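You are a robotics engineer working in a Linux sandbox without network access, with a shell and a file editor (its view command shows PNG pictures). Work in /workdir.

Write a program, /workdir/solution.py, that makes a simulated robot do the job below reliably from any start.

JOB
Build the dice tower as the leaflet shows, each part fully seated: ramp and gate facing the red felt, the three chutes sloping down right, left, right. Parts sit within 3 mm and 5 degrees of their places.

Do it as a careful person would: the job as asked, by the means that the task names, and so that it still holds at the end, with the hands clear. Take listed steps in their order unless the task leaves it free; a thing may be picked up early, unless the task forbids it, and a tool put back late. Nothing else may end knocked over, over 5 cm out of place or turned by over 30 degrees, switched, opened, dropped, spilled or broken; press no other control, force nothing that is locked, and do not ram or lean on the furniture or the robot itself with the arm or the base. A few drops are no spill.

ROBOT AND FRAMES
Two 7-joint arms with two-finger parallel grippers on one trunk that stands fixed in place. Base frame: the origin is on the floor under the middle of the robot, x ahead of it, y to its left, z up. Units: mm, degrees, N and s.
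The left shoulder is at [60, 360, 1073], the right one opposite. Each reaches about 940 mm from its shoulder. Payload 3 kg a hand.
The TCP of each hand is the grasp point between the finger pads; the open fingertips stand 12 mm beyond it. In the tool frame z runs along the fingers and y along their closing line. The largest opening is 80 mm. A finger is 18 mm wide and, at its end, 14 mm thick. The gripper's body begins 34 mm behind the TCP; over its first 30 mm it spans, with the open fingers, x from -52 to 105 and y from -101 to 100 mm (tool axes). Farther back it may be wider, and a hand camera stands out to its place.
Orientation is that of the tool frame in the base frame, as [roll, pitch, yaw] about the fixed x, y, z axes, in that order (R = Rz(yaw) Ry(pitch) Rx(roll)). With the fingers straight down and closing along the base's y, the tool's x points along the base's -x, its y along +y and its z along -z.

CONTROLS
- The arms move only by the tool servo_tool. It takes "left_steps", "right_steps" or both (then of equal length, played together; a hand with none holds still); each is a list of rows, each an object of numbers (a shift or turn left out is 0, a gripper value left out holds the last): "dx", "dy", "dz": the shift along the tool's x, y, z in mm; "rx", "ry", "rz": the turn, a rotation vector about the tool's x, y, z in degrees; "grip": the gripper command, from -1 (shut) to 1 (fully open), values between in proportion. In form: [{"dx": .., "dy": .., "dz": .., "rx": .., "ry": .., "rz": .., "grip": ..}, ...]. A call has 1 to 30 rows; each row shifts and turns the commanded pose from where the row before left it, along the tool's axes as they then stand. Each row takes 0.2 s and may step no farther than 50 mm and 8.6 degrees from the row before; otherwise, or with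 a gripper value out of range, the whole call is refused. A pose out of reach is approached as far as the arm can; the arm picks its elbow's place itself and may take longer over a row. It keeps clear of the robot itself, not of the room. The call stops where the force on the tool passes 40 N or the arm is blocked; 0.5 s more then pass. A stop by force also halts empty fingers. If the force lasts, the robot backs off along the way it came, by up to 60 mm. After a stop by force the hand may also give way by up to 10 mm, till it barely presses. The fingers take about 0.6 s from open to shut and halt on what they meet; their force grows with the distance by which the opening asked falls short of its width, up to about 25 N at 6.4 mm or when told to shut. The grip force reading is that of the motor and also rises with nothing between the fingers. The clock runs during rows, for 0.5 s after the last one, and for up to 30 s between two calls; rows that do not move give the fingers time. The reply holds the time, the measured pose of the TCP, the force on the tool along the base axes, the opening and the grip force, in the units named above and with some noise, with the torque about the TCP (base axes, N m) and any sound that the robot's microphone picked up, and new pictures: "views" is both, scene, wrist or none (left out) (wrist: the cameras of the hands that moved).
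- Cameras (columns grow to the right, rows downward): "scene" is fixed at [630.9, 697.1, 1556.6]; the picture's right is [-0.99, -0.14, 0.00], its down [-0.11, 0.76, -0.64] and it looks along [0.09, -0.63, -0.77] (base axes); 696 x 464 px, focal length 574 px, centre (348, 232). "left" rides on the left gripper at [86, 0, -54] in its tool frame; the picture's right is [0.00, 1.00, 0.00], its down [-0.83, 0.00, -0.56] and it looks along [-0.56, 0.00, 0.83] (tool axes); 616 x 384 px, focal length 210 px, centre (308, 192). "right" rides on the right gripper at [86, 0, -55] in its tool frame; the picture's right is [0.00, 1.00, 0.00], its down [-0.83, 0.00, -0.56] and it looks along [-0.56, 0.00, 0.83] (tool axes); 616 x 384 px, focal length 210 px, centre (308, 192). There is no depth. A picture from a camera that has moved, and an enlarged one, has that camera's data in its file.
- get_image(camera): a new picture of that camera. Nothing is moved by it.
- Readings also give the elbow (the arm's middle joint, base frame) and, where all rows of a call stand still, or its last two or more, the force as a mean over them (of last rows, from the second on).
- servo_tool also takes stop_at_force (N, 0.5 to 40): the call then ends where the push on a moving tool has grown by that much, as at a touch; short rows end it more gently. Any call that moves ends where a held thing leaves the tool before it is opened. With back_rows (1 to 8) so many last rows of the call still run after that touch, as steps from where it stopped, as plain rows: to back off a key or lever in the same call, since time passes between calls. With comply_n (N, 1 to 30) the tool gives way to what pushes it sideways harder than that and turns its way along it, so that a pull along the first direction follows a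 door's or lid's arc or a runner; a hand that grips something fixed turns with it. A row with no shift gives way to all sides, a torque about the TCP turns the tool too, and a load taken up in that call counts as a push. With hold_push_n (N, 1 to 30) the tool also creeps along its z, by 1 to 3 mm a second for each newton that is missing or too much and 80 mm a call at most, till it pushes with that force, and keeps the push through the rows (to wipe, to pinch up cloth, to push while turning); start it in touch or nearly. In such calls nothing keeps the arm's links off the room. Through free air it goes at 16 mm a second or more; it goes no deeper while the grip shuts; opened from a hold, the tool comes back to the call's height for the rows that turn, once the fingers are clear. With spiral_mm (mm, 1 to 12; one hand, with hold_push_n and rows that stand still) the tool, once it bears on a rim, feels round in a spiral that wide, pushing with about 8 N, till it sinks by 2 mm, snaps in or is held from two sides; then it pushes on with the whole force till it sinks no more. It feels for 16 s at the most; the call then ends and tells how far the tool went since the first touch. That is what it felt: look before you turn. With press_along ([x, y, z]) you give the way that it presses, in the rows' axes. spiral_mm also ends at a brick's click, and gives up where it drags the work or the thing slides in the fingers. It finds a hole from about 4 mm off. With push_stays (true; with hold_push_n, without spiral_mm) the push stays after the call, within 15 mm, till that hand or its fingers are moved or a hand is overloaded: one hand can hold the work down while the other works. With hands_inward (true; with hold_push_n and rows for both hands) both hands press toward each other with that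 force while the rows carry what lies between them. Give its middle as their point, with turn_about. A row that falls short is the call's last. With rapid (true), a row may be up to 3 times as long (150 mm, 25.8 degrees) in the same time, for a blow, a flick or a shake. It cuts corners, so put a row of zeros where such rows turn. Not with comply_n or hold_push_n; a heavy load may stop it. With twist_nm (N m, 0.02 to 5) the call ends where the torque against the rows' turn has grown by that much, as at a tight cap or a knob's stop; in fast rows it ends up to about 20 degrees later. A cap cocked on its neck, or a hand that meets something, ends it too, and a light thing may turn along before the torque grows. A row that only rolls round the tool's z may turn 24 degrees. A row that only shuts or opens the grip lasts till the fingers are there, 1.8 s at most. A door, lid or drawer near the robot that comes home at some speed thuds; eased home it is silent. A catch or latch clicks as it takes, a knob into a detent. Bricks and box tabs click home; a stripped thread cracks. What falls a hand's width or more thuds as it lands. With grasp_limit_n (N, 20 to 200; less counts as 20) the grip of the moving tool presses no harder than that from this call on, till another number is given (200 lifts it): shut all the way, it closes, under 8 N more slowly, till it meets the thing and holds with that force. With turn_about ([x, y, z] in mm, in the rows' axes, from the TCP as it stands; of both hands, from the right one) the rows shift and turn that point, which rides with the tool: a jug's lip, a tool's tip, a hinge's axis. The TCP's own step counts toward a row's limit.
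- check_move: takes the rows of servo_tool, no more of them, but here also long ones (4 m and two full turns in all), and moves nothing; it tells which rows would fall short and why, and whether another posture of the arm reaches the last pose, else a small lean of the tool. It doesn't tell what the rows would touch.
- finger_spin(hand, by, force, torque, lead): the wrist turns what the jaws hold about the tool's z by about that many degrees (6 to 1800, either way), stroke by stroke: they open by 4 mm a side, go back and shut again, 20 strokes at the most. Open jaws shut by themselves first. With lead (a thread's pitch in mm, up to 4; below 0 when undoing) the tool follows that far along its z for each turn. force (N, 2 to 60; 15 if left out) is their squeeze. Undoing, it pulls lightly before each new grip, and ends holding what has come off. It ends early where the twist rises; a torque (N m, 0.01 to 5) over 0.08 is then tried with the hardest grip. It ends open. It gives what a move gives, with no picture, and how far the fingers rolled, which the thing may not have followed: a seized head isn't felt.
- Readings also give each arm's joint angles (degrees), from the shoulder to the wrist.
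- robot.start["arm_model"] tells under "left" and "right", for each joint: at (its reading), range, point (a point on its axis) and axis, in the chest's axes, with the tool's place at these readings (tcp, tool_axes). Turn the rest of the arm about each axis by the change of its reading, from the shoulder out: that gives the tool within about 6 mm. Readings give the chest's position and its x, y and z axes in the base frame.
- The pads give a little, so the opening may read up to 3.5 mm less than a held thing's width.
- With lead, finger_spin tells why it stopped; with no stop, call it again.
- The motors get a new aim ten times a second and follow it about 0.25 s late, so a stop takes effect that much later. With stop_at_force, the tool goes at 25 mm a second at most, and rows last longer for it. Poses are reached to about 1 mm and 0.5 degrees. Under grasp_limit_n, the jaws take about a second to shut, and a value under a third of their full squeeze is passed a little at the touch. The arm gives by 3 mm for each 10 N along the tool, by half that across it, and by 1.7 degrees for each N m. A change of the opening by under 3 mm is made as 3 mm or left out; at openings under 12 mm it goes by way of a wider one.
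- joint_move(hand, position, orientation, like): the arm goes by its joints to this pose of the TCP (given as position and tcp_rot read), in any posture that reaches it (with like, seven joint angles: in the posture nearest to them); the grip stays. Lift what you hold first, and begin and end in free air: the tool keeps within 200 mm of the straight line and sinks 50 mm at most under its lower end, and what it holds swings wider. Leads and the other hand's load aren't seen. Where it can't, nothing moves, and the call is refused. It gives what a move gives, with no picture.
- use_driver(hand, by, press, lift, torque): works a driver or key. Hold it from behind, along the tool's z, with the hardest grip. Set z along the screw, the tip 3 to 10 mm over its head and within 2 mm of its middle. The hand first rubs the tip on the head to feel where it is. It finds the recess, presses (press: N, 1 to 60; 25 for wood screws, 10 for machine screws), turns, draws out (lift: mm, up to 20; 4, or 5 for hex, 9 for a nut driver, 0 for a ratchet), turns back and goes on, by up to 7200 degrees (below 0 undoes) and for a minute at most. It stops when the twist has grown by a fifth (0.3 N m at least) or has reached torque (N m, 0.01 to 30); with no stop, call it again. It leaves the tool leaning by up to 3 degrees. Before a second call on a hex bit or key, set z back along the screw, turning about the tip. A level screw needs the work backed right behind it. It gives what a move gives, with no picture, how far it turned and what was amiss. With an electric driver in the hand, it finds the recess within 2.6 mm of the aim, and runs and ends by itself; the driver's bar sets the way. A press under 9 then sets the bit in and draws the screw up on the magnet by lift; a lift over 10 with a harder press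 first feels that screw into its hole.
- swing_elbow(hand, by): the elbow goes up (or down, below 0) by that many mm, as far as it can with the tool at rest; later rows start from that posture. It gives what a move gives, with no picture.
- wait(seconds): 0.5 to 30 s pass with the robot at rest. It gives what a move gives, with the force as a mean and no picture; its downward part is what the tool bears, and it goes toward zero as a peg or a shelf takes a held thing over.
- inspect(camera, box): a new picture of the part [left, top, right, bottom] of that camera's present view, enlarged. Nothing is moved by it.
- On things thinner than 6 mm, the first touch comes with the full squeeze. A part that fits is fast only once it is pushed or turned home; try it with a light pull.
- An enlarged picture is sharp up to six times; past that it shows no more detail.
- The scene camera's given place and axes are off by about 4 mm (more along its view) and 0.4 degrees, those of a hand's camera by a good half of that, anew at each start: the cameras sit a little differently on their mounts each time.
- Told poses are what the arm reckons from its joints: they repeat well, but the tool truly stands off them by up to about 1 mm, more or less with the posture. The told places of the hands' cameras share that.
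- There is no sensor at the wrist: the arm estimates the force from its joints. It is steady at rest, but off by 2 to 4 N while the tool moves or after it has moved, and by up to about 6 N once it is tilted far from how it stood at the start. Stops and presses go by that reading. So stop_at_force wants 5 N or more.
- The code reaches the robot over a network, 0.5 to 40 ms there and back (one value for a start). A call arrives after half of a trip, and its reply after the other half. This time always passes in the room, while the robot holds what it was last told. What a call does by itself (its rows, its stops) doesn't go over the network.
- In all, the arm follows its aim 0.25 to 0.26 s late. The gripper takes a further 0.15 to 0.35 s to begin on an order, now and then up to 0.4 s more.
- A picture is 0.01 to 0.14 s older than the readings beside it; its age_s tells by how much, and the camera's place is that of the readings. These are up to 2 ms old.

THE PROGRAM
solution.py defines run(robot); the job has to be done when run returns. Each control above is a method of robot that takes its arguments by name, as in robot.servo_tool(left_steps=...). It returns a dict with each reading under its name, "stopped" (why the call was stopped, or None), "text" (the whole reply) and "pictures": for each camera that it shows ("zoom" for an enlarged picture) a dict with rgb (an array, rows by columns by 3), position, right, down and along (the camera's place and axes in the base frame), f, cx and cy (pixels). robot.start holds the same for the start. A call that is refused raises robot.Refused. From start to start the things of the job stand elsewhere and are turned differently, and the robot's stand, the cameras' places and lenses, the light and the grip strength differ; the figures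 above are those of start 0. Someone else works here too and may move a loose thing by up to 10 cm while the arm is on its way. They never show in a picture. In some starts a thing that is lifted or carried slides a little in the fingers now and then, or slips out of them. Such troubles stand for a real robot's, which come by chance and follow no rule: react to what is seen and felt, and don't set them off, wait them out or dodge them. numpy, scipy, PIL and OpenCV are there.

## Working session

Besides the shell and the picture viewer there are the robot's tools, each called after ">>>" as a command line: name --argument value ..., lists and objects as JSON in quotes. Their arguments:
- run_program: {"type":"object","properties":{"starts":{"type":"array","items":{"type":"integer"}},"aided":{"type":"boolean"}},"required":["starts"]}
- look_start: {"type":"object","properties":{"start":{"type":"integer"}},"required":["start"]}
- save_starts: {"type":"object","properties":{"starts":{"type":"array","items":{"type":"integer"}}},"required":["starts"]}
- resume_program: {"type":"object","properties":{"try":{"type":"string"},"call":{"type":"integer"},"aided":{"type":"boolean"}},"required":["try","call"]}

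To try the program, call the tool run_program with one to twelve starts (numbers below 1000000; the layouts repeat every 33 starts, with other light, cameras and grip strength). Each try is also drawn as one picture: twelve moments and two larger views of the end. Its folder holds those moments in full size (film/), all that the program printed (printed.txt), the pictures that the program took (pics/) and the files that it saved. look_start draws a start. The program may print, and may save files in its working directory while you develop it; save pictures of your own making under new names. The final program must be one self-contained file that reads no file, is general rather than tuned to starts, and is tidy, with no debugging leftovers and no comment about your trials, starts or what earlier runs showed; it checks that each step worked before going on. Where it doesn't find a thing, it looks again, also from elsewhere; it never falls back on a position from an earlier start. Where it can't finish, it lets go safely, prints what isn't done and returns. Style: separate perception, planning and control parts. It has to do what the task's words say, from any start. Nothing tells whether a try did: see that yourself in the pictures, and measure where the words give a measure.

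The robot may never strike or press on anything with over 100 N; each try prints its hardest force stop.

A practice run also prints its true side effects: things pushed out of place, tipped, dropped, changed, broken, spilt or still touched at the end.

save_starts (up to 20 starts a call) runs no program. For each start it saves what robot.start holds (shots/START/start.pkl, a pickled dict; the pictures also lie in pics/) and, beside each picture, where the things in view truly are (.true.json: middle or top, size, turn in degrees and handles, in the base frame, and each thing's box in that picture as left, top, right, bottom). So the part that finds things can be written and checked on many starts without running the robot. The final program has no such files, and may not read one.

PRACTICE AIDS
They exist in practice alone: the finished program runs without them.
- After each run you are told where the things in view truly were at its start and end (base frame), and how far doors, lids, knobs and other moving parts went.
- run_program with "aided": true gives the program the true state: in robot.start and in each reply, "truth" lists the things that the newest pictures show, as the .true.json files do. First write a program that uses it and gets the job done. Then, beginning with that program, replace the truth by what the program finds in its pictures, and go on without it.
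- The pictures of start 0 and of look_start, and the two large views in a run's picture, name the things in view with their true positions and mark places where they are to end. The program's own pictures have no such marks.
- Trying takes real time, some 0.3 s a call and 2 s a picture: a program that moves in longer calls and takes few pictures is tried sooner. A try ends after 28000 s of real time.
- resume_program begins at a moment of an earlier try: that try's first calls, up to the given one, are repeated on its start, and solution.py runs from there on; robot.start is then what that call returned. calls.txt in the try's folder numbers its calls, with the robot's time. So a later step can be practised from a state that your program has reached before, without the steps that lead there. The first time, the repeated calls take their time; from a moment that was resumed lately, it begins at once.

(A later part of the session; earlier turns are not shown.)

>>> run_program --starts '[123,124,125,126,127,128,129,131,132,133,134,163]'

```text
start 123: the program ran to its end; ended at 422 s after 265 calls; force stops 0; side effects: none; picture: runs/025_start123/film.png
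truly, at the start (base frame, mm): dice tower base middle [739.0, 81.0, 760.0], turned -91.0 degrees; dice ramp middle [570.0, 166.0, 763.0], turned 49.0 degrees; gatehouse middle [839.0, -35.0, 777.0], turned -97.0 degrees; dice chute middle [719.0, 198.0, 761.0], turned -179.0 degrees; tower storey middle [642.0, 325.0, 767.0], turned 127.0 degrees; dice chute middle [739.0, -174.0, 761.0], turned -177.0 degrees; tower storey middle [848.0, 305.0, 767.0], turned 154.0 degrees; dice chute middle [607.0, -67.0, 761.0], turned -177.0 degrees; tower crown middle [729.0, -47.0, 762.0], turned -5.0 degrees; dice fence middle [735.0, 286.0, 763.0], turned 22.0 degrees; dice tower work board middle [742.0, 81.0, 744.0], turned -91.0 degrees
truly, at the end (base frame, mm): dice tower base middle [739.0, 81.0, 760.0], turned -91.0 degrees; dice ramp middle [787.0, 81.0, 770.0], turned -90.0 degrees; gatehouse middle [787.0, 81.0, 782.0], turned -91.0 degrees; dice chute middle [787.0, 81.0, 817.0], turned -91.0 degrees; tower storey middle [787.0, 81.0, 889.0], turned -91.0 degrees; dice chute middle [787.0, 81.0, 913.0], turned -90.0 degrees; tower storey middle [787.0, 81.0, 841.0], turned 179.0 degrees; dice chute middle [787.0, 81.0, 865.0], turned 89.0 degrees; tower crown middle [788.0, 81.0, 932.0], turned -91.0 degrees; dice fence middle [667.0, 82.0, 768.0], turned 89.0 degrees

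start 124: the program ran to its end; ended at 584 s after 357 calls; force stops 0; side effects: none; picture: runs/025_start124/film.png
truly, at the start (base frame, mm): dice tower base middle [762.0, 80.0, 760.0], turned -90.0 degrees; dice ramp middle [594.0, 262.0, 763.0], turned 75.0 degrees; gatehouse middle [835.0, -182.0, 777.0], turned 70.0 degrees; dice chute middle [752.0, 201.0, 761.0], turned 80.0 degrees; tower storey middle [772.0, 290.0, 767.0], turned 6.0 degrees; dice chute middle [733.0, -120.0, 761.0], turned -177.0 degrees; tower storey middle [887.0, 318.0, 767.0], turned -36.0 degrees; dice chute middle [607.0, -56.0, 761.0], turned -24.0 degrees; tower crown middle [765.0, -35.0, 762.0], turned -85.0 degrees; dice fence middle [577.0, 66.0, 748.0], turned -126.0 degrees; dice tower work board middle [765.0, 80.0, 744.0], turned -90.0 degrees
truly, at the end (base frame, mm): dice tower base middle [762.0, 80.0, 760.0], turned -90.0 degrees; dice ramp middle [809.0, 80.0, 770.0], turned -90.0 degrees; gatehouse middle [809.0, 80.0, 782.0], turned -90.0 degrees; dice chute middle [809.0, 79.0, 865.0], turned 90.0 degrees; tower storey middle [809.0, 80.0, 841.0], turned -90.0 degrees; dice chute middle [809.0, 79.0, 913.0], turned -90.0 degrees; tower storey middle [809.0, 79.0, 889.0], turned 0.0 degrees; dice chute middle [809.0, 80.0, 817.0], turned -90.0 degrees; tower crown middle [808.0, 80.0, 932.0], turned -90.0 degrees; dice fence middle [689.0, 79.0, 768.0], turned 90.0 degrees
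Looking again: no fence in sight and in reach

start 125: the program ran to its end; ended at 442 s after 297 calls; force stops 0; side effects: none; picture: runs/025_start125/film.png
truly, at the start (base frame, mm): dice tower base middle [712.0, 130.0, 760.0], turned -90.0 degrees; dice ramp middle [645.0, 318.0, 765.0], turned -27.0 degrees; gatehouse middle [816.0, -123.0, 777.0], turned -107.0 degrees; dice chute middle [743.0, 358.0, 761.0], turned 142.0 degrees; tower storey middle [843.0, 361.0, 767.0], turned -65.0 degrees; dice chute middle [708.0, -72.0, 761.0], turned -83.0 degrees; tower storey middle [560.0, 129.0, 767.0], turned -57.0 degrees; dice chute middle [628.0, 9.0, 761.0], turned -77.0 degrees; tower crown middle [715.0, 15.0, 762.0], turned -85.0 degrees; dice fence middle [542.0, 275.0, 761.0], turned -177.0 degrees; dice tower work board middle [715.0, 130.0, 744.0], turned -90.0 degrees
truly, at the end (base frame, mm): dice tower base middle [712.0, 130.0, 760.0], turned -90.0 degrees; dice ramp middle [759.0, 130.0, 770.0], turned -90.0 degrees; gatehouse middle [759.0, 130.0, 782.0], turned -90.0 degrees; dice chute middle [759.0, 130.0, 865.0], turned 90.0 degrees; tower storey middle [759.0, 130.0, 841.0], turned 0.0 degrees; dice chute middle [759.0, 130.0, 913.0], turned -91.0 degrees; tower storey middle [759.0, 130.0, 889.0], turned 179.0 degrees; dice chute middle [759.0, 130.0, 817.0], turned -90.0 degrees; tower crown middle [759.0, 130.0, 932.0], turned -90.0 degrees; dice fence middle [639.0, 131.0, 768.0], turned 89.0 degrees
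Looking again: the chute has been moved

start 126: the program ran to its end; ended at 434 s after 292 calls; force stops 0; side effects: none; picture: runs/025_start126/film.png
truly, at the start (base frame, mm): dice tower base middle [709.0, 91.0, 760.0], turned -93.0 degrees; dice ramp middle [546.0, 257.0, 762.0], turned -24.0 degrees; gatehouse middle [825.0, -142.0, 777.0], turned -156.0 degrees; dice chute middle [700.0, 186.0, 761.0], turned -58.0 degrees; tower storey middle [581.0, 157.0, 767.0], turned -169.0 degrees; dice chute middle [723.0, -142.0, 761.0], turned 17.0 degrees; tower storey middle [874.0, 303.0, 767.0], turned -123.0 degrees; dice chute middle [618.0, -52.0, 761.0], turned 4.0 degrees; tower crown middle [707.0, -24.0, 762.0], turned -88.0 degrees; dice fence middle [608.0, 363.0, 763.0], turned 137.0 degrees; dice tower work board middle [712.0, 90.0, 744.0], turned -93.0 degrees
truly, at the end (base frame, mm): dice tower base middle [709.0, 91.0, 760.0], turned -93.0 degrees; dice ramp middle [756.0, 88.0, 770.0], turned -93.0 degrees; gatehouse middle [756.0, 88.0, 782.0], turned -93.0 degrees; dice chute middle [756.0, 88.0, 913.0], turned -93.0 degrees; tower storey middle [756.0, 88.0, 841.0], turned -93.0 degrees; dice chute middle [756.0, 88.0, 865.0], turned 87.0 degrees; tower storey middle [756.0, 88.0, 889.0], turned 177.0 degrees; dice chute middle [756.0, 88.0, 817.0], turned -93.0 degrees; tower crown middle [756.0, 88.0, 932.0], turned -3.0 degrees; dice fence middle [636.0, 94.0, 768.0], turned 87.0 degrees

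start 127: the program ran to its end; ended at 389 s after 262 calls; force stops 0; side effects: none; picture: runs/025_start127/film.png
truly, at the start (base frame, mm): dice tower base middle [697.0, 78.0, 760.0], turned -89.0 degrees; dice ramp middle [581.0, 230.0, 765.0], turned 56.0 degrees; gatehouse middle [759.0, -126.0, 777.0], turned -78.0 degrees; dice chute middle [697.0, 188.0, 761.0], turned -94.0 degrees; tower storey middle [795.0, 191.0, 767.0], turned -82.0 degrees; dice chute middle [665.0, -167.0, 761.0], turned 128.0 degrees; tower storey middle [710.0, 299.0, 767.0], turned 170.0 degrees; dice chute middle [588.0, -30.0, 761.0], turned -166.0 degrees; tower crown middle [702.0, -36.0, 762.0], turned -84.0 degrees; dice fence middle [576.0, 304.0, 763.0], turned -39.0 degrees; dice tower work board middle [700.0, 78.0, 744.0], turned -89.0 degrees
truly, at the end (base frame, mm): dice tower base middle [696.0, 78.0, 760.0], turned -89.0 degrees; dice ramp middle [743.0, 79.0, 770.0], turned -89.0 degrees; gatehouse middle [744.0, 80.0, 782.0], turned -89.0 degrees; dice chute middle [743.0, 80.0, 817.0], turned -89.0 degrees; tower storey middle [744.0, 80.0, 841.0], turned -88.0 degrees; dice chute middle [744.0, 80.0, 913.0], turned -88.0 degrees; tower storey middle [744.0, 80.0, 889.0], turned -88.0 degrees; dice chute middle [744.0, 80.0, 865.0], turned 92.0 degrees; tower crown middle [744.0, 80.0, 932.0], turned 2.0 degrees; dice fence middle [623.0, 76.0, 768.0], turned -88.0 degrees

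start 128: the program ran to its end; ended at 478 s after 308 calls; force stops 0; side effects: none; picture: runs/025_start128/film.png
truly, at the start (base frame, mm): dice tower base middle [675.0, 73.0, 760.0], turned -87.0 degrees; dice ramp middle [594.0, 237.0, 765.0], turned -79.0 degrees; gatehouse middle [669.0, -120.0, 777.0], turned 100.0 degrees; dice chute middle [680.0, 230.0, 761.0], turned -52.0 degrees; tower storey middle [814.0, 190.0, 767.0], turned -83.0 degrees; dice chute middle [778.0, -146.0, 761.0], turned -96.0 degrees; tower storey middle [675.0, 364.0, 765.0], turned -4.0 degrees; dice chute middle [567.0, -77.0, 761.0], turned -76.0 degrees; tower crown middle [697.0, -212.0, 759.0], turned -101.0 degrees; dice fence middle [858.0, 322.0, 763.0], turned -131.0 degrees; dice tower work board middle [715.0, 81.0, 744.0], turned -90.0 degrees
truly, at the end (base frame, mm): dice tower base middle [675.0, 72.0, 760.0], turned -87.0 degrees; dice ramp middle [722.0, 74.0, 770.0], turned -87.0 degrees; gatehouse middle [723.0, 74.0, 782.0], turned -88.0 degrees; dice chute middle [723.0, 74.0, 865.0], turned 92.0 degrees; tower storey middle [723.0, 74.0, 841.0], turned -178.0 degrees; dice chute middle [723.0, 73.0, 913.0], turned -88.0 degrees; tower storey middle [723.0, 73.0, 889.0], turned -178.0 degrees; dice chute middle [723.0, 74.0, 817.0], turned -88.0 degrees; tower crown middle [723.0, 73.0, 932.0], turned 3.0 degrees; dice fence middle [603.0, 68.0, 768.0], turned -87.0 degrees
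Looking again: a part slipped out of the fingers

start 129: the program ran to its end; ended at 415 s after 278 calls; force stops 0; side effects: none; picture: runs/025_start129/film.png
truly, at the start (base frame, mm): dice tower base middle [716.0, 141.0, 760.0], turned -89.0 degrees; dice ramp middle [572.0, 207.0, 765.0], turned 161.0 degrees; gatehouse middle [818.0, 28.0, 777.0], turned -95.0 degrees; dice chute middle [716.0, 251.0, 761.0], turned -94.0 degrees; tower storey middle [678.0, 336.0, 767.0], turned 161.0 degrees; dice chute middle [783.0, -69.0, 761.0], turned 61.0 degrees; tower storey middle [548.0, 336.0, 766.0], turned -84.0 degrees; dice chute middle [599.0, -53.0, 761.0], turned 76.0 degrees; tower crown middle [700.0, -219.0, 753.0], turned 58.0 degrees; dice fence middle [565.0, 89.0, 763.0], turned -64.0 degrees; dice tower work board middle [718.0, 141.0, 744.0], turned -89.0 degrees
truly, at the end (base frame, mm): dice tower base middle [715.0, 141.0, 760.0], turned -89.0 degrees; dice ramp middle [762.0, 141.0, 770.0], turned -89.0 degrees; gatehouse middle [762.0, 141.0, 782.0], turned -89.0 degrees; dice chute middle [762.0, 141.0, 817.0], turned -89.0 degrees; tower storey middle [762.0, 141.0, 841.0], turned 91.0 degrees; dice chute middle [762.0, 141.0, 913.0], turned -89.0 degrees; tower storey middle [762.0, 141.0, 889.0], turned 1.0 degrees; dice chute middle [762.0, 141.0, 865.0], turned 91.0 degrees; tower crown middle [762.0, 141.0, 932.0], turned -179.0 degrees; dice fence middle [642.0, 139.0, 768.0], turned 92.0 degrees

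start 131: the program ran to its end; ended at 557 s after 340 calls; force stops 0; side effects: none; picture: runs/025_start131/film.png
truly, at the start (base frame, mm): dice tower base middle [731.0, 72.0, 760.0], turned -88.0 degrees; dice ramp middle [663.0, 156.0, 765.0], turned 135.0 degrees; gatehouse middle [776.0, -233.0, 773.0], turned 65.0 degrees; dice chute middle [761.0, 182.0, 761.0], turned -93.0 degrees; tower storey middle [859.0, 185.0, 767.0], turned -81.0 degrees; dice chute middle [772.0, -138.0, 761.0], turned -84.0 degrees; tower storey middle [719.0, 336.0, 767.0], turned 25.0 degrees; dice chute middle [678.0, -25.0, 761.0], turned 43.0 degrees; tower crown middle [769.0, -43.0, 762.0], turned -83.0 degrees; dice fence middle [644.0, 303.0, 763.0], turned -38.0 degrees; dice tower work board middle [765.0, 72.0, 744.0], turned -88.0 degrees
truly, at the end (base frame, mm): dice tower base middle [732.0, 72.0, 760.0], turned -88.0 degrees; dice ramp middle [779.0, 74.0, 770.0], turned -87.0 degrees; gatehouse middle [779.0, 74.0, 782.0], turned -87.0 degrees; dice chute middle [779.0, 74.0, 817.0], turned -87.0 degrees; tower storey middle [779.0, 74.0, 841.0], turned -177.0 degrees; dice chute middle [779.0, 75.0, 913.0], turned -88.0 degrees; tower storey middle [779.0, 74.0, 889.0], turned -88.0 degrees; dice chute middle [779.0, 74.0, 865.0], turned 92.0 degrees; tower crown middle [779.0, 75.0, 932.0], turned -177.0 degrees; dice fence middle [659.0, 69.0, 768.0], turned -88.0 degrees
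Looking again: a part slipped out of the fingers

start 132: the program ran to its end; ended at 479 s after 318 calls; force stops 0; side effects: none; picture: runs/025_start132/film.png
truly, at the start (base frame, mm): dice tower base middle [746.0, 129.0, 760.0], turned -91.0 degrees; dice ramp middle [678.0, 234.0, 765.0], turned -105.0 degrees; gatehouse middle [759.0, -72.0, 777.0], turned -2.0 degrees; dice chute middle [752.0, 239.0, 761.0], turned -96.0 degrees; tower storey middle [850.0, 236.0, 767.0], turned -84.0 degrees; dice chute middle [713.0, -173.0, 757.0], turned -11.0 degrees; tower storey middle [617.0, 143.0, 767.0], turned -83.0 degrees; dice chute middle [622.0, -63.0, 761.0], turned 48.0 degrees; tower crown middle [806.0, -155.0, 761.0], turned -113.0 degrees; dice fence middle [699.0, 385.0, 763.0], turned -11.0 degrees; dice tower work board middle [749.0, 129.0, 744.0], turned -91.0 degrees
truly, at the end (base frame, mm): dice tower base middle [747.0, 129.0, 760.0], turned -91.0 degrees; dice ramp middle [794.0, 127.0, 770.0], turned -91.0 degrees; gatehouse middle [794.0, 128.0, 782.0], turned -91.0 degrees; dice chute middle [794.0, 128.0, 817.0], turned -91.0 degrees; tower storey middle [794.0, 128.0, 889.0], turned -91.0 degrees; dice chute middle [794.0, 128.0, 913.0], turned -91.0 degrees; tower storey middle [794.0, 128.0, 841.0], turned 89.0 degrees; dice chute middle [794.0, 128.0, 865.0], turned 89.0 degrees; tower crown middle [794.0, 128.0, 932.0], turned 89.0 degrees; dice fence middle [674.0, 130.0, 768.0], turned -91.0 degrees
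Looking again: the ramp has been moved

start 133: the program ran to its end; ended at 661 s after 422 calls; force stops 0; side effects: none; picture: runs/025_start133/film.png
truly, at the start (base frame, mm): dice tower base middle [829.0, 159.0, 760.0], turned -92.0 degrees; dice ramp middle [711.0, 367.0, 765.0], turned 159.0 degrees; gatehouse middle [767.0, -45.0, 777.0], turned 106.0 degrees; dice chute middle [812.0, 265.0, 761.0], turned 94.0 degrees; tower storey middle [693.0, 153.0, 767.0], turned -43.0 degrees; dice chute middle [869.0, -58.0, 761.0], turned 121.0 degrees; tower storey middle [797.0, 452.0, 764.0], turned -21.0 degrees; dice chute middle [681.0, 46.0, 761.0], turned -55.0 degrees; tower crown middle [777.0, 63.0, 762.0], turned -9.0 degrees; dice fence middle [670.0, 245.0, 763.0], turned -176.0 degrees
truly, at the end (base frame, mm): dice tower base middle [829.0, 159.0, 760.0], turned -92.0 degrees; dice ramp middle [877.0, 158.0, 770.0], turned -92.0 degrees; gatehouse middle [877.0, 158.0, 782.0], turned -92.0 degrees; dice chute middle [877.0, 158.0, 865.0], turned 88.0 degrees; tower storey middle [877.0, 158.0, 889.0], turned 88.0 degrees; dice chute middle [877.0, 158.0, 913.0], turned -92.0 degrees; tower storey middle [877.0, 158.0, 841.0], turned -92.0 degrees; dice chute middle [877.0, 158.0, 817.0], turned -92.0 degrees; tower crown middle [876.0, 158.0, 932.0], turned -2.0 degrees; dice fence middle [757.0, 162.0, 768.0], turned 88.0 degrees
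Looking again: a part slipped out of the fingers
Looking again: a part slipped out of the fingers

start 134: the program ran to its end; ended at 707 s after 443 calls; force stops 0; side effects: none; picture: runs/025_start134/film.png
truly, at the start (base frame, mm): dice tower base middle [729.0, 79.0, 760.0], turned -85.0 degrees; dice ramp middle [586.0, 144.0, 765.0], turned -168.0 degrees; gatehouse middle [781.0, -230.0, 773.0], turned 42.0 degrees; dice chute middle [665.0, 181.0, 761.0], turned 18.0 degrees; tower storey middle [819.0, 198.0, 767.0], turned -78.0 degrees; dice chute middle [826.0, -126.0, 761.0], turned -153.0 degrees; tower storey middle [762.0, 288.0, 767.0], turned -90.0 degrees; dice chute middle [608.0, -92.0, 761.0], turned 166.0 degrees; tower crown middle [735.0, -43.0, 762.0], turned 87.0 degrees; dice fence middle [839.0, 303.0, 763.0], turned -96.0 degrees; dice tower work board middle [732.0, 79.0, 744.0], turned -85.0 degrees
truly, at the end (base frame, mm): dice tower base middle [728.0, 79.0, 760.0], turned -85.0 degrees; dice ramp middle [775.0, 83.0, 770.0], turned -85.0 degrees; gatehouse middle [775.0, 83.0, 782.0], turned -84.0 degrees; dice chute middle [775.0, 83.0, 817.0], turned -84.0 degrees; tower storey middle [775.0, 82.0, 841.0], turned -84.0 degrees; dice chute middle [775.0, 83.0, 913.0], turned -84.0 degrees; tower storey middle [775.0, 83.0, 889.0], turned -174.0 degrees; dice chute middle [775.0, 82.0, 865.0], turned 96.0 degrees; tower crown middle [774.0, 83.0, 932.0], turned 6.0 degrees; dice fence middle [656.0, 72.0, 768.0], turned 95.0 degrees
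Looking again: a part slipped out of the fingers
Looking again: the gatehouse is not where it should be
Looking again: a part slipped out of the fingers

start 163: the program ran to its end; ended at 489 s after 316 calls; force stops 0; side effects: none; picture: runs/025_start163/film.png
truly, at the start (base frame, mm): dice tower base middle [609.0, 58.0, 760.0], turned 96.0 degrees; dice ramp middle [561.0, 163.0, 765.0], turned -21.0 degrees; gatehouse middle [827.0, -51.0, 777.0], turned -93.0 degrees; dice chute middle [721.0, 228.0, 761.0], turned -52.0 degrees; tower storey middle [816.0, 174.0, 767.0], turned -80.0 degrees; dice chute middle [789.0, -203.0, 761.0], turned -160.0 degrees; tower storey middle [842.0, 317.0, 767.0], turned -5.0 degrees; dice chute middle [628.0, -38.0, 761.0], turned 21.0 degrees; tower crown middle [729.0, -55.0, 762.0], turned -82.0 degrees; dice fence middle [739.0, 112.0, 763.0], turned 101.0 degrees; dice tower work board middle [724.0, 60.0, 744.0], turned -87.0 degrees
truly, at the end (base frame, mm): dice tower base middle [608.0, 58.0, 760.0], turned 96.0 degrees; dice ramp middle [561.0, 53.0, 770.0], turned 96.0 degrees; gatehouse middle [561.0, 53.0, 782.0], turned 96.0 degrees; dice chute middle [560.0, 53.0, 913.0], turned 96.0 degrees; tower storey middle [561.0, 53.0, 841.0], turned 6.0 degrees; dice chute middle [561.0, 53.0, 865.0], turned -84.0 degrees; tower storey middle [561.0, 53.0, 889.0], turned -174.0 degrees; dice chute middle [561.0, 53.0, 817.0], turned 96.0 degrees; tower crown middle [560.0, 53.0, 932.0], turned 6.0 degrees; dice fence middle [681.0, 66.0, 768.0], turned 96.0 degrees
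Looking again: the storey has been moved
```

```bash
cd /workdir; cp solution.py tmp/clean_025.py; cp -r src src_025; md5sum solution.py
```

```text
c66209b2912f8925010aba94eab12ed0  solution.py
```

>>> run_program --starts '[135,136,137,138,139,140,141,142,143,144,145,146]'

```text
start 135: the program ran to its end; ended at 403 s after 265 calls; force stops 0; side effects: none; picture: runs/026_start135/film.png
truly, at the start (base frame, mm): dice tower base middle [715.0, 72.0, 760.0], turned -89.0 degrees; dice ramp middle [574.0, 225.0, 765.0], turned -117.0 degrees; gatehouse middle [818.0, -41.0, 777.0], turned -95.0 degrees; dice chute middle [686.0, 244.0, 761.0], turned -162.0 degrees; tower storey middle [813.0, 184.0, 767.0], turned -82.0 degrees; dice chute middle [728.0, -172.0, 761.0], turned 8.0 degrees; tower storey middle [841.0, 281.0, 767.0], turned -115.0 degrees; dice chute middle [565.0, -11.0, 761.0], turned -144.0 degrees; tower crown middle [716.0, -75.0, 762.0], turned 112.0 degrees; dice fence middle [684.0, 304.0, 763.0], turned 179.0 degrees; dice tower work board middle [717.0, 72.0, 744.0], turned -89.0 degrees
truly, at the end (base frame, mm): dice tower base middle [716.0, 72.0, 760.0], turned -89.0 degrees; dice ramp middle [764.0, 73.0, 770.0], turned -88.0 degrees; gatehouse middle [763.0, 72.0, 782.0], turned -89.0 degrees; dice chute middle [763.0, 72.0, 817.0], turned -89.0 degrees; tower storey middle [763.0, 72.0, 841.0], turned -89.0 degrees; dice chute middle [763.0, 71.0, 913.0], turned -89.0 degrees; tower storey middle [763.0, 72.0, 889.0], turned -179.0 degrees; dice chute middle [763.0, 72.0, 865.0], turned 91.0 degrees; tower crown middle [763.0, 71.0, 932.0], turned 91.0 degrees; dice fence middle [643.0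, 69.0, 768.0], turned -88.0 degrees

start 136: the program ran to its end; ended at 415 s after 263 calls; force stops 0; side effects: none; picture: runs/026_start136/film.png
truly, at the start (base frame, mm): dice tower base middle [717.0, 56.0, 760.0], turned -91.0 degrees; dice ramp middle [632.0, 190.0, 765.0], turned -74.0 degrees; gatehouse middle [798.0, -166.0, 777.0], turned -72.0 degrees; dice chute middle [712.0, 232.0, 761.0], turned 172.0 degrees; tower storey middle [846.0, 275.0, 767.0], turned -8.0 degrees; dice chute middle [667.0, -126.0, 761.0], turned 73.0 degrees; tower storey middle [685.0, 322.0, 767.0], turned 113.0 degrees; dice chute middle [583.0, -38.0, 761.0], turned 15.0 degrees; tower crown middle [694.0, -48.0, 762.0], turned 93.0 degrees; dice fence middle [573.0, 79.0, 763.0], turned 133.0 degrees; dice tower work board middle [719.0, 56.0, 744.0], turned -91.0 degrees
truly, at the end (base frame, mm): dice tower base middle [716.0, 56.0, 760.0], turned -91.0 degrees; dice ramp middle [763.0, 55.0, 770.0], turned -91.0 degrees; gatehouse middle [763.0, 55.0, 782.0], turned -91.0 degrees; dice chute middle [763.0, 55.0, 865.0], turned 89.0 degrees; tower storey middle [763.0, 55.0, 889.0], turned -1.0 degrees; dice chute middle [763.0, 55.0, 913.0], turned -91.0 degrees; tower storey middle [763.0, 55.0, 841.0], turned -1.0 degrees; dice chute middle [763.0, 55.0, 817.0], turned -91.0 degrees; tower crown middle [763.0, 54.0, 932.0], turned 89.0 degrees; dice fence middle [643.0, 57.0, 768.0], turned 89.0 degrees

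start 137: the program did not end by itself; ended at 36 s after 39 calls; force stops 0; side effects: none; picture: runs/026_start137/film.png
truly, at the start (base frame, mm): dice tower base middle [716.0, 58.0, 760.0], turned -84.0 degrees; dice ramp middle [624.0, 143.0, 765.0], turned 71.0 degrees; gatehouse middle [827.0, -46.0, 777.0], turned -90.0 degrees; dice chute middle [707.0, 168.0, 761.0], turned -89.0 degrees; tower storey middle [585.0, 249.0, 767.0], turned 171.0 degrees; dice chute middle [675.0, -206.0, 761.0], turned 56.0 degrees; tower storey middle [750.0, 301.0, 767.0], turned 111.0 degrees; dice chute middle [562.0, -22.0, 760.0], turned -6.0 degrees; tower crown middle [730.0, -104.0, 762.0], turned 152.0 degrees; dice fence middle [827.0, 312.0, 763.0], turned 141.0 degrees; dice tower work board middle [718.0, 58.0, 744.0], turned -84.0 degrees
truly, at the end (base frame, mm): dice tower base middle [716.0, 58.0, 760.0], turned -84.0 degrees; dice ramp middle [624.0, 143.0, 765.0], turned 71.0 degrees; gatehouse middle [827.0, -46.0, 777.0], turned -90.0 degrees; dice chute middle [707.0, 168.0, 761.0], turned -89.0 degrees; tower storey middle [585.0, 249.0, 767.0], turned 171.0 degrees; dice chute middle [675.0, -206.0, 761.0], turned 56.0 degrees; tower storey middle [750.0, 301.0, 767.0], turned 111.0 degrees; dice chute middle [562.0, -22.0, 760.0], turned -6.0 degrees; tower crown middle [730.0, -104.0, 762.0], turned 152.0 degrees; dice fence middle [827.0, 312.0, 763.0], turned 141.0 degrees; dice tower work board middle [718.0, 58.0, 744.0], turned -84.0 degrees; dice tower leaflet middle [1070.0, 136.0, 873.0], turned -85.0 degrees

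start 138: the program ran to its end; ended at 558 s after 353 calls; force stops 0; side effects: none; picture: runs/026_start138/film.png
truly, at the start (base frame, mm): dice tower base middle [708.0, 75.0, 760.0], turned -90.0 degrees; dice ramp middle [589.0, 283.0, 765.0], turned 137.0 degrees; gatehouse middle [809.0, -40.0, 777.0], turned -96.0 degrees; dice chute middle [670.0, 200.0, 761.0], turned -50.0 degrees; tower storey middle [674.0, 364.0, 764.0], turned -73.0 degrees; dice chute middle [703.0, -102.0, 761.0], turned -118.0 degrees; tower storey middle [791.0, 304.0, 767.0], turned 59.0 degrees; dice chute middle [613.0, -41.0, 761.0], turned 6.0 degrees; tower crown middle [826.0, -158.0, 762.0], turned -30.0 degrees; dice fence middle [562.0, 121.0, 763.0], turned -142.0 degrees; dice tower work board middle [711.0, 75.0, 744.0], turned -90.0 degrees
truly, at the end (base frame, mm): dice tower base middle [708.0, 75.0, 760.0], turned -90.0 degrees; dice ramp middle [755.0, 75.0, 770.0], turned -90.0 degrees; gatehouse middle [755.0, 75.0, 782.0], turned -90.0 degrees; dice chute middle [755.0, 74.0, 865.0], turned 90.0 degrees; tower storey middle [755.0, 74.0, 889.0], turned 180.0 degrees; dice chute middle [756.0, 74.0, 913.0], turned -90.0 degrees; tower storey middle [755.0, 75.0, 841.0], turned 90.0 degrees; dice chute middle [755.0, 75.0, 817.0], turned -90.0 degrees; tower crown middle [755.0, 74.0, 932.0], turned 0.0 degrees; dice fence middle [635.0, 75.0, 768.0], turned 90.0 degrees
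Looking again: a part slipped out of the fingers
Looking again: a part slipped out of the fingers

start 139: the program ran to its end; ended at 470 s after 308 calls; force stops 0; side effects: none; picture: runs/026_start139/film.png
truly, at the start (base frame, mm): dice tower base middle [715.0, 61.0, 760.0], turned -86.0 degrees; dice ramp middle [551.0, 195.0, 765.0], turned -168.0 degrees; gatehouse middle [824.0, -46.0, 777.0], turned -92.0 degrees; dice chute middle [709.0, 170.0, 761.0], turned -91.0 degrees; tower storey middle [807.0, 178.0, 767.0], turned -79.0 degrees; dice chute middle [715.0, -186.0, 761.0], turned 22.0 degrees; tower storey middle [629.0, 171.0, 767.0], turned -8.0 degrees; dice chute middle [624.0, -127.0, 761.0], turned -37.0 degrees; tower crown middle [726.0, -54.0, 762.0], turned -81.0 degrees; dice fence middle [592.0, 326.0, 763.0], turned 52.0 degrees; dice tower work board middle [717.0, 61.0, 744.0], turned -86.0 degrees
truly, at the end (base frame, mm): dice tower base middle [715.0, 61.0, 760.0], turned -86.0 degrees; dice ramp middle [762.0, 64.0, 770.0], turned -85.0 degrees; gatehouse middle [762.0, 64.0, 782.0], turned -86.0 degrees; dice chute middle [762.0, 64.0, 817.0], turned -85.0 degrees; tower storey middle [762.0, 64.0, 841.0], turned -85.0 degrees; dice chute middle [762.0, 64.0, 913.0], turned -85.0 degrees; tower storey middle [762.0, 63.0, 889.0], turned -175.0 degrees; dice chute middle [762.0, 63.0, 865.0], turned 95.0 degrees; tower crown middle [762.0, 63.0, 932.0], turned -175.0 degrees; dice fence middle [643.0, 55.0, 768.0], turned 95.0 degrees
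Looking again: a part slipped out of the fingers

start 140: the program ran to its end; ended at 433 s after 272 calls; force stops 0; side effects: none; picture: runs/026_start140/film.png
truly, at the start (base frame, mm): dice tower base middle [711.0, 82.0, 760.0], turned -93.0 degrees; dice ramp middle [575.0, 212.0, 765.0], turned 18.0 degrees; gatehouse middle [805.0, -39.0, 777.0], turned -99.0 degrees; dice chute middle [703.0, 206.0, 761.0], turned 112.0 degrees; tower storey middle [759.0, 325.0, 767.0], turned 80.0 degrees; dice chute middle [725.0, -132.0, 761.0], turned -129.0 degrees; tower storey middle [615.0, 372.0, 765.0], turned 88.0 degrees; dice chute middle [568.0, -92.0, 761.0], turned 50.0 degrees; tower crown middle [707.0, -33.0, 762.0], turned -88.0 degrees; dice fence middle [814.0, 327.0, 763.0], turned 79.0 degrees; dice tower work board middle [713.0, 81.0, 744.0], turned -93.0 degrees
truly, at the end (base frame, mm): dice tower base middle [711.0, 82.0, 760.0], turned -93.0 degrees; dice ramp middle [759.0, 79.0, 770.0], turned -93.0 degrees; gatehouse middle [759.0, 79.0, 782.0], turned -93.0 degrees; dice chute middle [758.0, 79.0, 865.0], turned 87.0 degrees; tower storey middle [758.0, 79.0, 841.0], turned 87.0 degrees; dice chute middle [758.0, 79.0, 913.0], turned -93.0 degrees; tower storey middle [758.0, 79.0, 889.0], turned -93.0 degrees; dice chute middle [759.0, 79.0, 817.0], turned -93.0 degrees; tower crown middle [758.0, 79.0, 932.0], turned 177.0 degrees; dice fence middle [639.0, 86.0, 768.0], turned 87.0 degrees

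start 141: the program ran to its end; ended at 462 s after 298 calls; force stops 0; side effects: none; picture: runs/026_start141/film.png
truly, at the start (base frame, mm): dice tower base middle [710.0, 94.0, 760.0], turned -89.0 degrees; dice ramp middle [621.0, 234.0, 765.0], turned 178.0 degrees; gatehouse middle [846.0, -119.0, 777.0], turned 118.0 degrees; dice chute middle [711.0, 204.0, 761.0], turned -94.0 degrees; tower storey middle [809.0, 205.0, 767.0], turned -82.0 degrees; dice chute middle [745.0, -179.0, 761.0], turned 27.0 degrees; tower storey middle [766.0, 320.0, 767.0], turned 20.0 degrees; dice chute middle [549.0, -52.0, 760.0], turned 21.0 degrees; tower crown middle [690.0, -3.0, 762.0], turned 2.0 degrees; dice fence middle [560.0, 232.0, 763.0], turned -76.0 degrees; dice tower work board middle [712.0, 94.0, 744.0], turned -89.0 degrees
truly, at the end (base frame, mm): dice tower base middle [711.0, 94.0, 760.0], turned -90.0 degrees; dice ramp middle [759.0, 94.0, 770.0], turned -89.0 degrees; gatehouse middle [758.0, 94.0, 782.0], turned -90.0 degrees; dice chute middle [758.0, 94.0, 817.0], turned -90.0 degrees; tower storey middle [759.0, 94.0, 841.0], turned 0.0 degrees; dice chute middle [758.0, 93.0, 913.0], turned -90.0 degrees; tower storey middle [758.0, 94.0, 889.0], turned -180.0 degrees; dice chute middle [758.0, 93.0, 865.0], turned 90.0 degrees; tower crown middle [758.0, 93.0, 932.0], turned -90.0 degrees; dice fence middle [638.0, 93.0, 768.0], turned -90.0 degrees

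start 142: the program ran to its end; ended at 700 s after 397 calls; force stops 0; side effects: none; picture: runs/026_start142/film.png
truly, at the start (base frame, mm): dice tower base middle [701.0, 59.0, 760.0], turned -88.0 degrees; dice ramp middle [552.0, 193.0, 765.0], turned 172.0 degrees; gatehouse middle [713.0, -37.0, 777.0], turned -141.0 degrees; dice chute middle [699.0, 169.0, 761.0], turned -93.0 degrees; tower storey middle [797.0, 173.0, 767.0], turned -81.0 degrees; dice chute middle [695.0, -194.0, 761.0], turned 106.0 degrees; tower storey middle [661.0, 254.0, 767.0], turned -139.0 degrees; dice chute middle [573.0, -142.0, 761.0], turned -113.0 degrees; tower crown middle [835.0, -144.0, 762.0], turned 164.0 degrees; dice fence middle [544.0, 274.0, 763.0], turned -67.0 degrees; dice tower work board middle [704.0, 59.0, 744.0], turned -88.0 degrees
truly, at the end (base frame, mm): dice tower base middle [701.0, 59.0, 760.0], turned -88.0 degrees; dice ramp middle [748.0, 61.0, 770.0], turned -88.0 degrees; gatehouse middle [749.0, 61.0, 782.0], turned -88.0 degrees; dice chute middle [749.0, 61.0, 865.0], turned 92.0 degrees; tower storey middle [749.0, 61.0, 841.0], turned -88.0 degrees; dice chute middle [748.0, 61.0, 913.0], turned -88.0 degrees; tower storey middle [748.0, 61.0, 889.0], turned 92.0 degrees; dice chute middle [748.0, 61.0, 817.0], turned -88.0 degrees; tower crown middle [748.0, 61.0, 932.0], turned -178.0 degrees; dice fence middle [628.0, 56.0, 768.0], turned -88.0 degrees
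Looking again: the chute has been moved
Looking again: a part slipped out of the fingers
Looking again: a part slipped out of the fingers

start 143: the program did not end by itself; ended at 36 s after 39 calls; force stops 0; side effects: none; picture: runs/026_start143/film.png
truly, at the start (base frame, mm): dice tower base middle [747.0, 111.0, 760.0], turned -91.0 degrees; dice ramp middle [604.0, 267.0, 765.0], turned -165.0 degrees; gatehouse middle [846.0, -6.0, 777.0], turned -97.0 degrees; dice chute middle [738.0, 219.0, 761.0], turned 66.0 degrees; tower storey middle [849.0, 219.0, 767.0], turned -84.0 degrees; dice chute middle [715.0, -78.0, 761.0], turned -32.0 degrees; tower storey middle [704.0, 403.0, 764.0], turned -49.0 degrees; dice chute middle [615.0, 22.0, 761.0], turned 31.0 degrees; tower crown middle [818.0, -127.0, 762.0], turned 87.0 degrees; dice fence middle [839.0, 360.0, 763.0], turned 81.0 degrees; dice tower work board middle [750.0, 111.0, 744.0], turned -91.0 degrees
truly, at the end (base frame, mm): dice tower base middle [747.0, 111.0, 760.0], turned -91.0 degrees; dice ramp middle [604.0, 267.0, 765.0], turned -165.0 degrees; gatehouse middle [846.0, -6.0, 777.0], turned -97.0 degrees; dice chute middle [738.0, 219.0, 761.0], turned 66.0 degrees; tower storey middle [849.0, 219.0, 767.0], turned -84.0 degrees; dice chute middle [715.0, -78.0, 761.0], turned -32.0 degrees; tower storey middle [704.0, 403.0, 764.0], turned -49.0 degrees; dice chute middle [615.0, 22.0, 761.0], turned 31.0 degrees; tower crown middle [818.0, -127.0, 762.0], turned 87.0 degrees; dice fence middle [839.0, 360.0, 763.0], turned 81.0 degrees; dice tower work board middle [750.0, 111.0, 744.0], turned -91.0 degrees; dice tower leaflet middle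 [1111.0, 128.0, 873.0], turned -105.0 degrees

start 144: the program ran to its end; ended at 1040 s after 558 calls; force stops 0; side effects: none; picture: runs/026_start144/film.png
truly, at the start (base frame, mm): dice tower base middle [719.0, 66.0, 760.0], turned -86.0 degrees; dice ramp middle [584.0, 200.0, 765.0], turned 169.0 degrees; gatehouse middle [879.0, -122.0, 777.0], turned 93.0 degrees; dice chute middle [696.0, 154.0, 761.0], turned 3.0 degrees; tower storey middle [732.0, 289.0, 767.0], turned 103.0 degrees; dice chute middle [748.0, -161.0, 761.0], turned -48.0 degrees; tower storey middle [829.0, 303.0, 767.0], turned 26.0 degrees; dice chute middle [648.0, -125.0, 761.0], turned -14.0 degrees; tower crown middle [729.0, -48.0, 762.0], turned -81.0 degrees; dice fence middle [575.0, 323.0, 763.0], turned -73.0 degrees; dice tower work board middle [722.0, 67.0, 744.0], turned -86.0 degrees
truly, at the end (base frame, mm): dice tower base middle [720.0, 66.0, 760.0], turned -87.0 degrees; dice ramp middle [767.0, 69.0, 770.0], turned -86.0 degrees; gatehouse middle [767.0, 69.0, 782.0], turned -86.0 degrees; dice chute middle [767.0, 69.0, 817.0], turned -86.0 degrees; tower storey middle [767.0, 69.0, 889.0], turned 5.0 degrees; dice chute middle [767.0, 69.0, 913.0], turned -85.0 degrees; tower storey middle [767.0, 69.0, 841.0], turned 4.0 degrees; dice chute middle [767.0, 69.0, 865.0], turned 95.0 degrees; tower crown middle [766.0, 69.0, 932.0], turned -175.0 degrees; dice fence middle [647.0, 62.0, 768.0], turned -87.0 degrees
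Looking again: a part slipped out of the fingers
Looking again: a part slipped out of the fingers
Looking again: a part slipped out of the fingers
Looking again: a part slipped out of the fingers
Looking again: a part slipped out of the fingers
Looking again: no fence in sight and in reach

start 145: the program ran to its end; ended at 455 s after 266 calls; force stops 0; side effects: none; picture: runs/026_start145/film.png
truly, at the start (base frame, mm): dice tower base middle [702.0, 66.0, 760.0], turned -92.0 degrees; dice ramp middle [570.0, 185.0, 765.0], turned -101.0 degrees; gatehouse middle [765.0, -169.0, 777.0], turned 19.0 degrees; dice chute middle [690.0, 161.0, 761.0], turned -94.0 degrees; tower storey middle [806.0, 173.0, 767.0], turned -85.0 degrees; dice chute middle [667.0, -179.0, 761.0], turned 144.0 degrees; tower storey middle [825.0, 275.0, 767.0], turned -10.0 degrees; dice chute middle [604.0, -46.0, 761.0], turned 4.0 degrees; tower crown middle [698.0, -22.0, 762.0], turned 6.0 degrees; dice fence middle [701.0, 313.0, 763.0], turned -61.0 degrees; dice tower work board middle [705.0, 66.0, 744.0], turned -92.0 degrees
truly, at the end (base frame, mm): dice tower base middle [702.0, 66.0, 760.0], turned -91.0 degrees; dice ramp middle [750.0, 64.0, 770.0], turned -91.0 degrees; gatehouse middle [749.0, 64.0, 782.0], turned -91.0 degrees; dice chute middle [749.0, 65.0, 865.0], turned 89.0 degrees; tower storey middle [749.0, 65.0, 841.0], turned -1.0 degrees; dice chute middle [750.0, 65.0, 913.0], turned -91.0 degrees; tower storey middle [749.0, 64.0, 889.0], turned -91.0 degrees; dice chute middle [749.0, 65.0, 817.0], turned -91.0 degrees; tower crown middle [750.0, 64.0, 932.0], turned -91.0 degrees; dice fence middle [629.0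, 67.0, 768.0], turned -92.0 degrees

start 146: the program ran to its end; ended at 409 s after 264 calls; force stops 0; side effects: none; picture: runs/026_start146/film.png
truly, at the start (base frame, mm): dice tower base middle [712.0, 80.0, 760.0], turned -90.0 degrees; dice ramp middle [569.0, 137.0, 765.0], turned -20.0 degrees; gatehouse middle [812.0, -148.0, 777.0], turned -141.0 degrees; dice chute middle [715.0, 190.0, 761.0], turned -95.0 degrees; tower storey middle [813.0, 190.0, 767.0], turned -83.0 degrees; dice chute middle [684.0, -196.0, 761.0], turned -67.0 degrees; tower storey middle [799.0, 333.0, 767.0], turned -73.0 degrees; dice chute middle [562.0, -34.0, 761.0], turned 165.0 degrees; tower crown middle [732.0, -14.0, 762.0], turned 83.0 degrees; dice fence middle [693.0, 286.0, 763.0], turned -54.0 degrees; dice tower work board middle [715.0, 80.0, 744.0], turned -90.0 degrees
truly, at the end (base frame, mm): dice tower base middle [712.0, 80.0, 760.0], turned -90.0 degrees; dice ramp middle [759.0, 80.0, 770.0], turned -90.0 degrees; gatehouse middle [760.0, 80.0, 782.0], turned -90.0 degrees; dice chute middle [759.0, 80.0, 913.0], turned -90.0 degrees; tower storey middle [759.0, 80.0, 889.0], turned -90.0 degrees; dice chute middle [759.0, 79.0, 865.0], turned 90.0 degrees; tower storey middle [759.0, 79.0, 841.0], turned 0.0 degrees; dice chute middle [759.0, 79.0, 817.0], turned -90.0 degrees; tower crown middle [759.0, 80.0, 932.0], turned 0.0 degrees; dice fence middle [639.0, 80.0, 768.0], turned -90.0 degrees
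```

```bash
cd /workdir/runs; for s in 137 143; do ls -la 026_start$s; cat 026_start$s/printed.txt; tail -n 6 026_start$s/calls.txt | cut -c1-200; done; sed -n 36,44p 026_start136/calls.txt | cut -c1-160; free -m; df -h /workdir /tmp | cat; dmesg 2>/dev/null | tail; cat /sys/fs/cgroup/memory.events /sys/fs/cgroup/memory.max /sys/fs/cgroup/memory.peak 2>/dev/null; ps aux --sort=-rss | head -8 | cut -c1-200
```

```text
total 1440
drwxr-xr-x   4 agent agent    4096 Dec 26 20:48 .
drwxr-xr-x 126 agent agent    4096 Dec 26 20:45 ..
-rw-r--r--   1 agent agent     767 Jan  1  1970 calls.txt
drwxr-xr-x   2 agent agent    4096 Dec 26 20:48 film
-rw-r--r--   1 agent agent 1351370 Jan  1  1970 film.png
drwxr-xr-x   2 agent agent    4096 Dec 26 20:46 pics
-rw-r--r--   1 agent agent       0 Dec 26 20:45 printed.txt
-rw-r--r--   1 agent agent   99560 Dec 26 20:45 solution.py
34 32.7 s get_image
35 32.8 s inspect
36 32.8 s check_move
37 36.1 s servo_tool
38 36.1 s get_image
39 36.2 s inspect
total 1436
drwxr-xr-x   4 agent agent    4096 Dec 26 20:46 .
drwxr-xr-x 126 agent agent    4096 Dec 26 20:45 ..
-rw-r--r--   1 agent agent     767 Jan  1  1970 calls.txt
drwxr-xr-x   2 agent agent    4096 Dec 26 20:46 film
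-rw-r--r--   1 agent agent 1344488 Jan  1  1970 film.png
drwxr-xr-x   2 agent agent    4096 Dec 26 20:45 pics
-rw-r--r--   1 agent agent       0 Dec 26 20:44 printed.txt
-rw-r--r--   1 agent agent   99560 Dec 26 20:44 solution.py
34 32.3 s get_image
35 32.4 s inspect
36 32.4 s check_move
37 35.7 s servo_tool
38 35.7 s get_image
39 35.9 s inspect
36 33.2 s check_move
37 36.5 s servo_tool
38 36.6 s get_image
39 36.7 s inspect
40 66.8 s check_move
41 72.5 s servo_tool
42 74.6 s check_move
43 74.6 s check_move
44 74.7 s check_move
               total        used        free      shared  buff/cache   available
Mem:            3984         356        3589          13         275        3628
Swap:              0           0           0
Filesystem      Size  Used Avail Use% Mounted on
/dev/vda        252G   13G   69G  16% /
/dev/vda        252G   13G   69G  16% /
USER       PID %CPU %MEM    VSZ   RSS TTY      STAT START   TIME COMMAND
root         1  0.4  0.3  66372 13808 ?        S<Ll 11:21   2:38 /process_api --firecracker-init --addr 0.0.0.0:2024 --max-ws-buffer-size 32768 --block-local-connections --log-vsock-port 5002 --contro
agent      868  0.0  0.1   7112  4216 ?        R    21:16   0:00 ps aux --sort=-rss
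agent      870  0.0  0.0   7696  3416 ?        S    21:16   0:00 cut -c1-200
agent      445  0.0  0.0   6172  3408 ?        Ss   11:21   0:00 bash /dev/fd/3
agent      849  0.0  0.0   6172  3400 ?        S    21:16   0:00 bash /dev/fd/3
agent      869  0.0  0.0   7696  3252 ?        S    21:16   0:00 head -8
```

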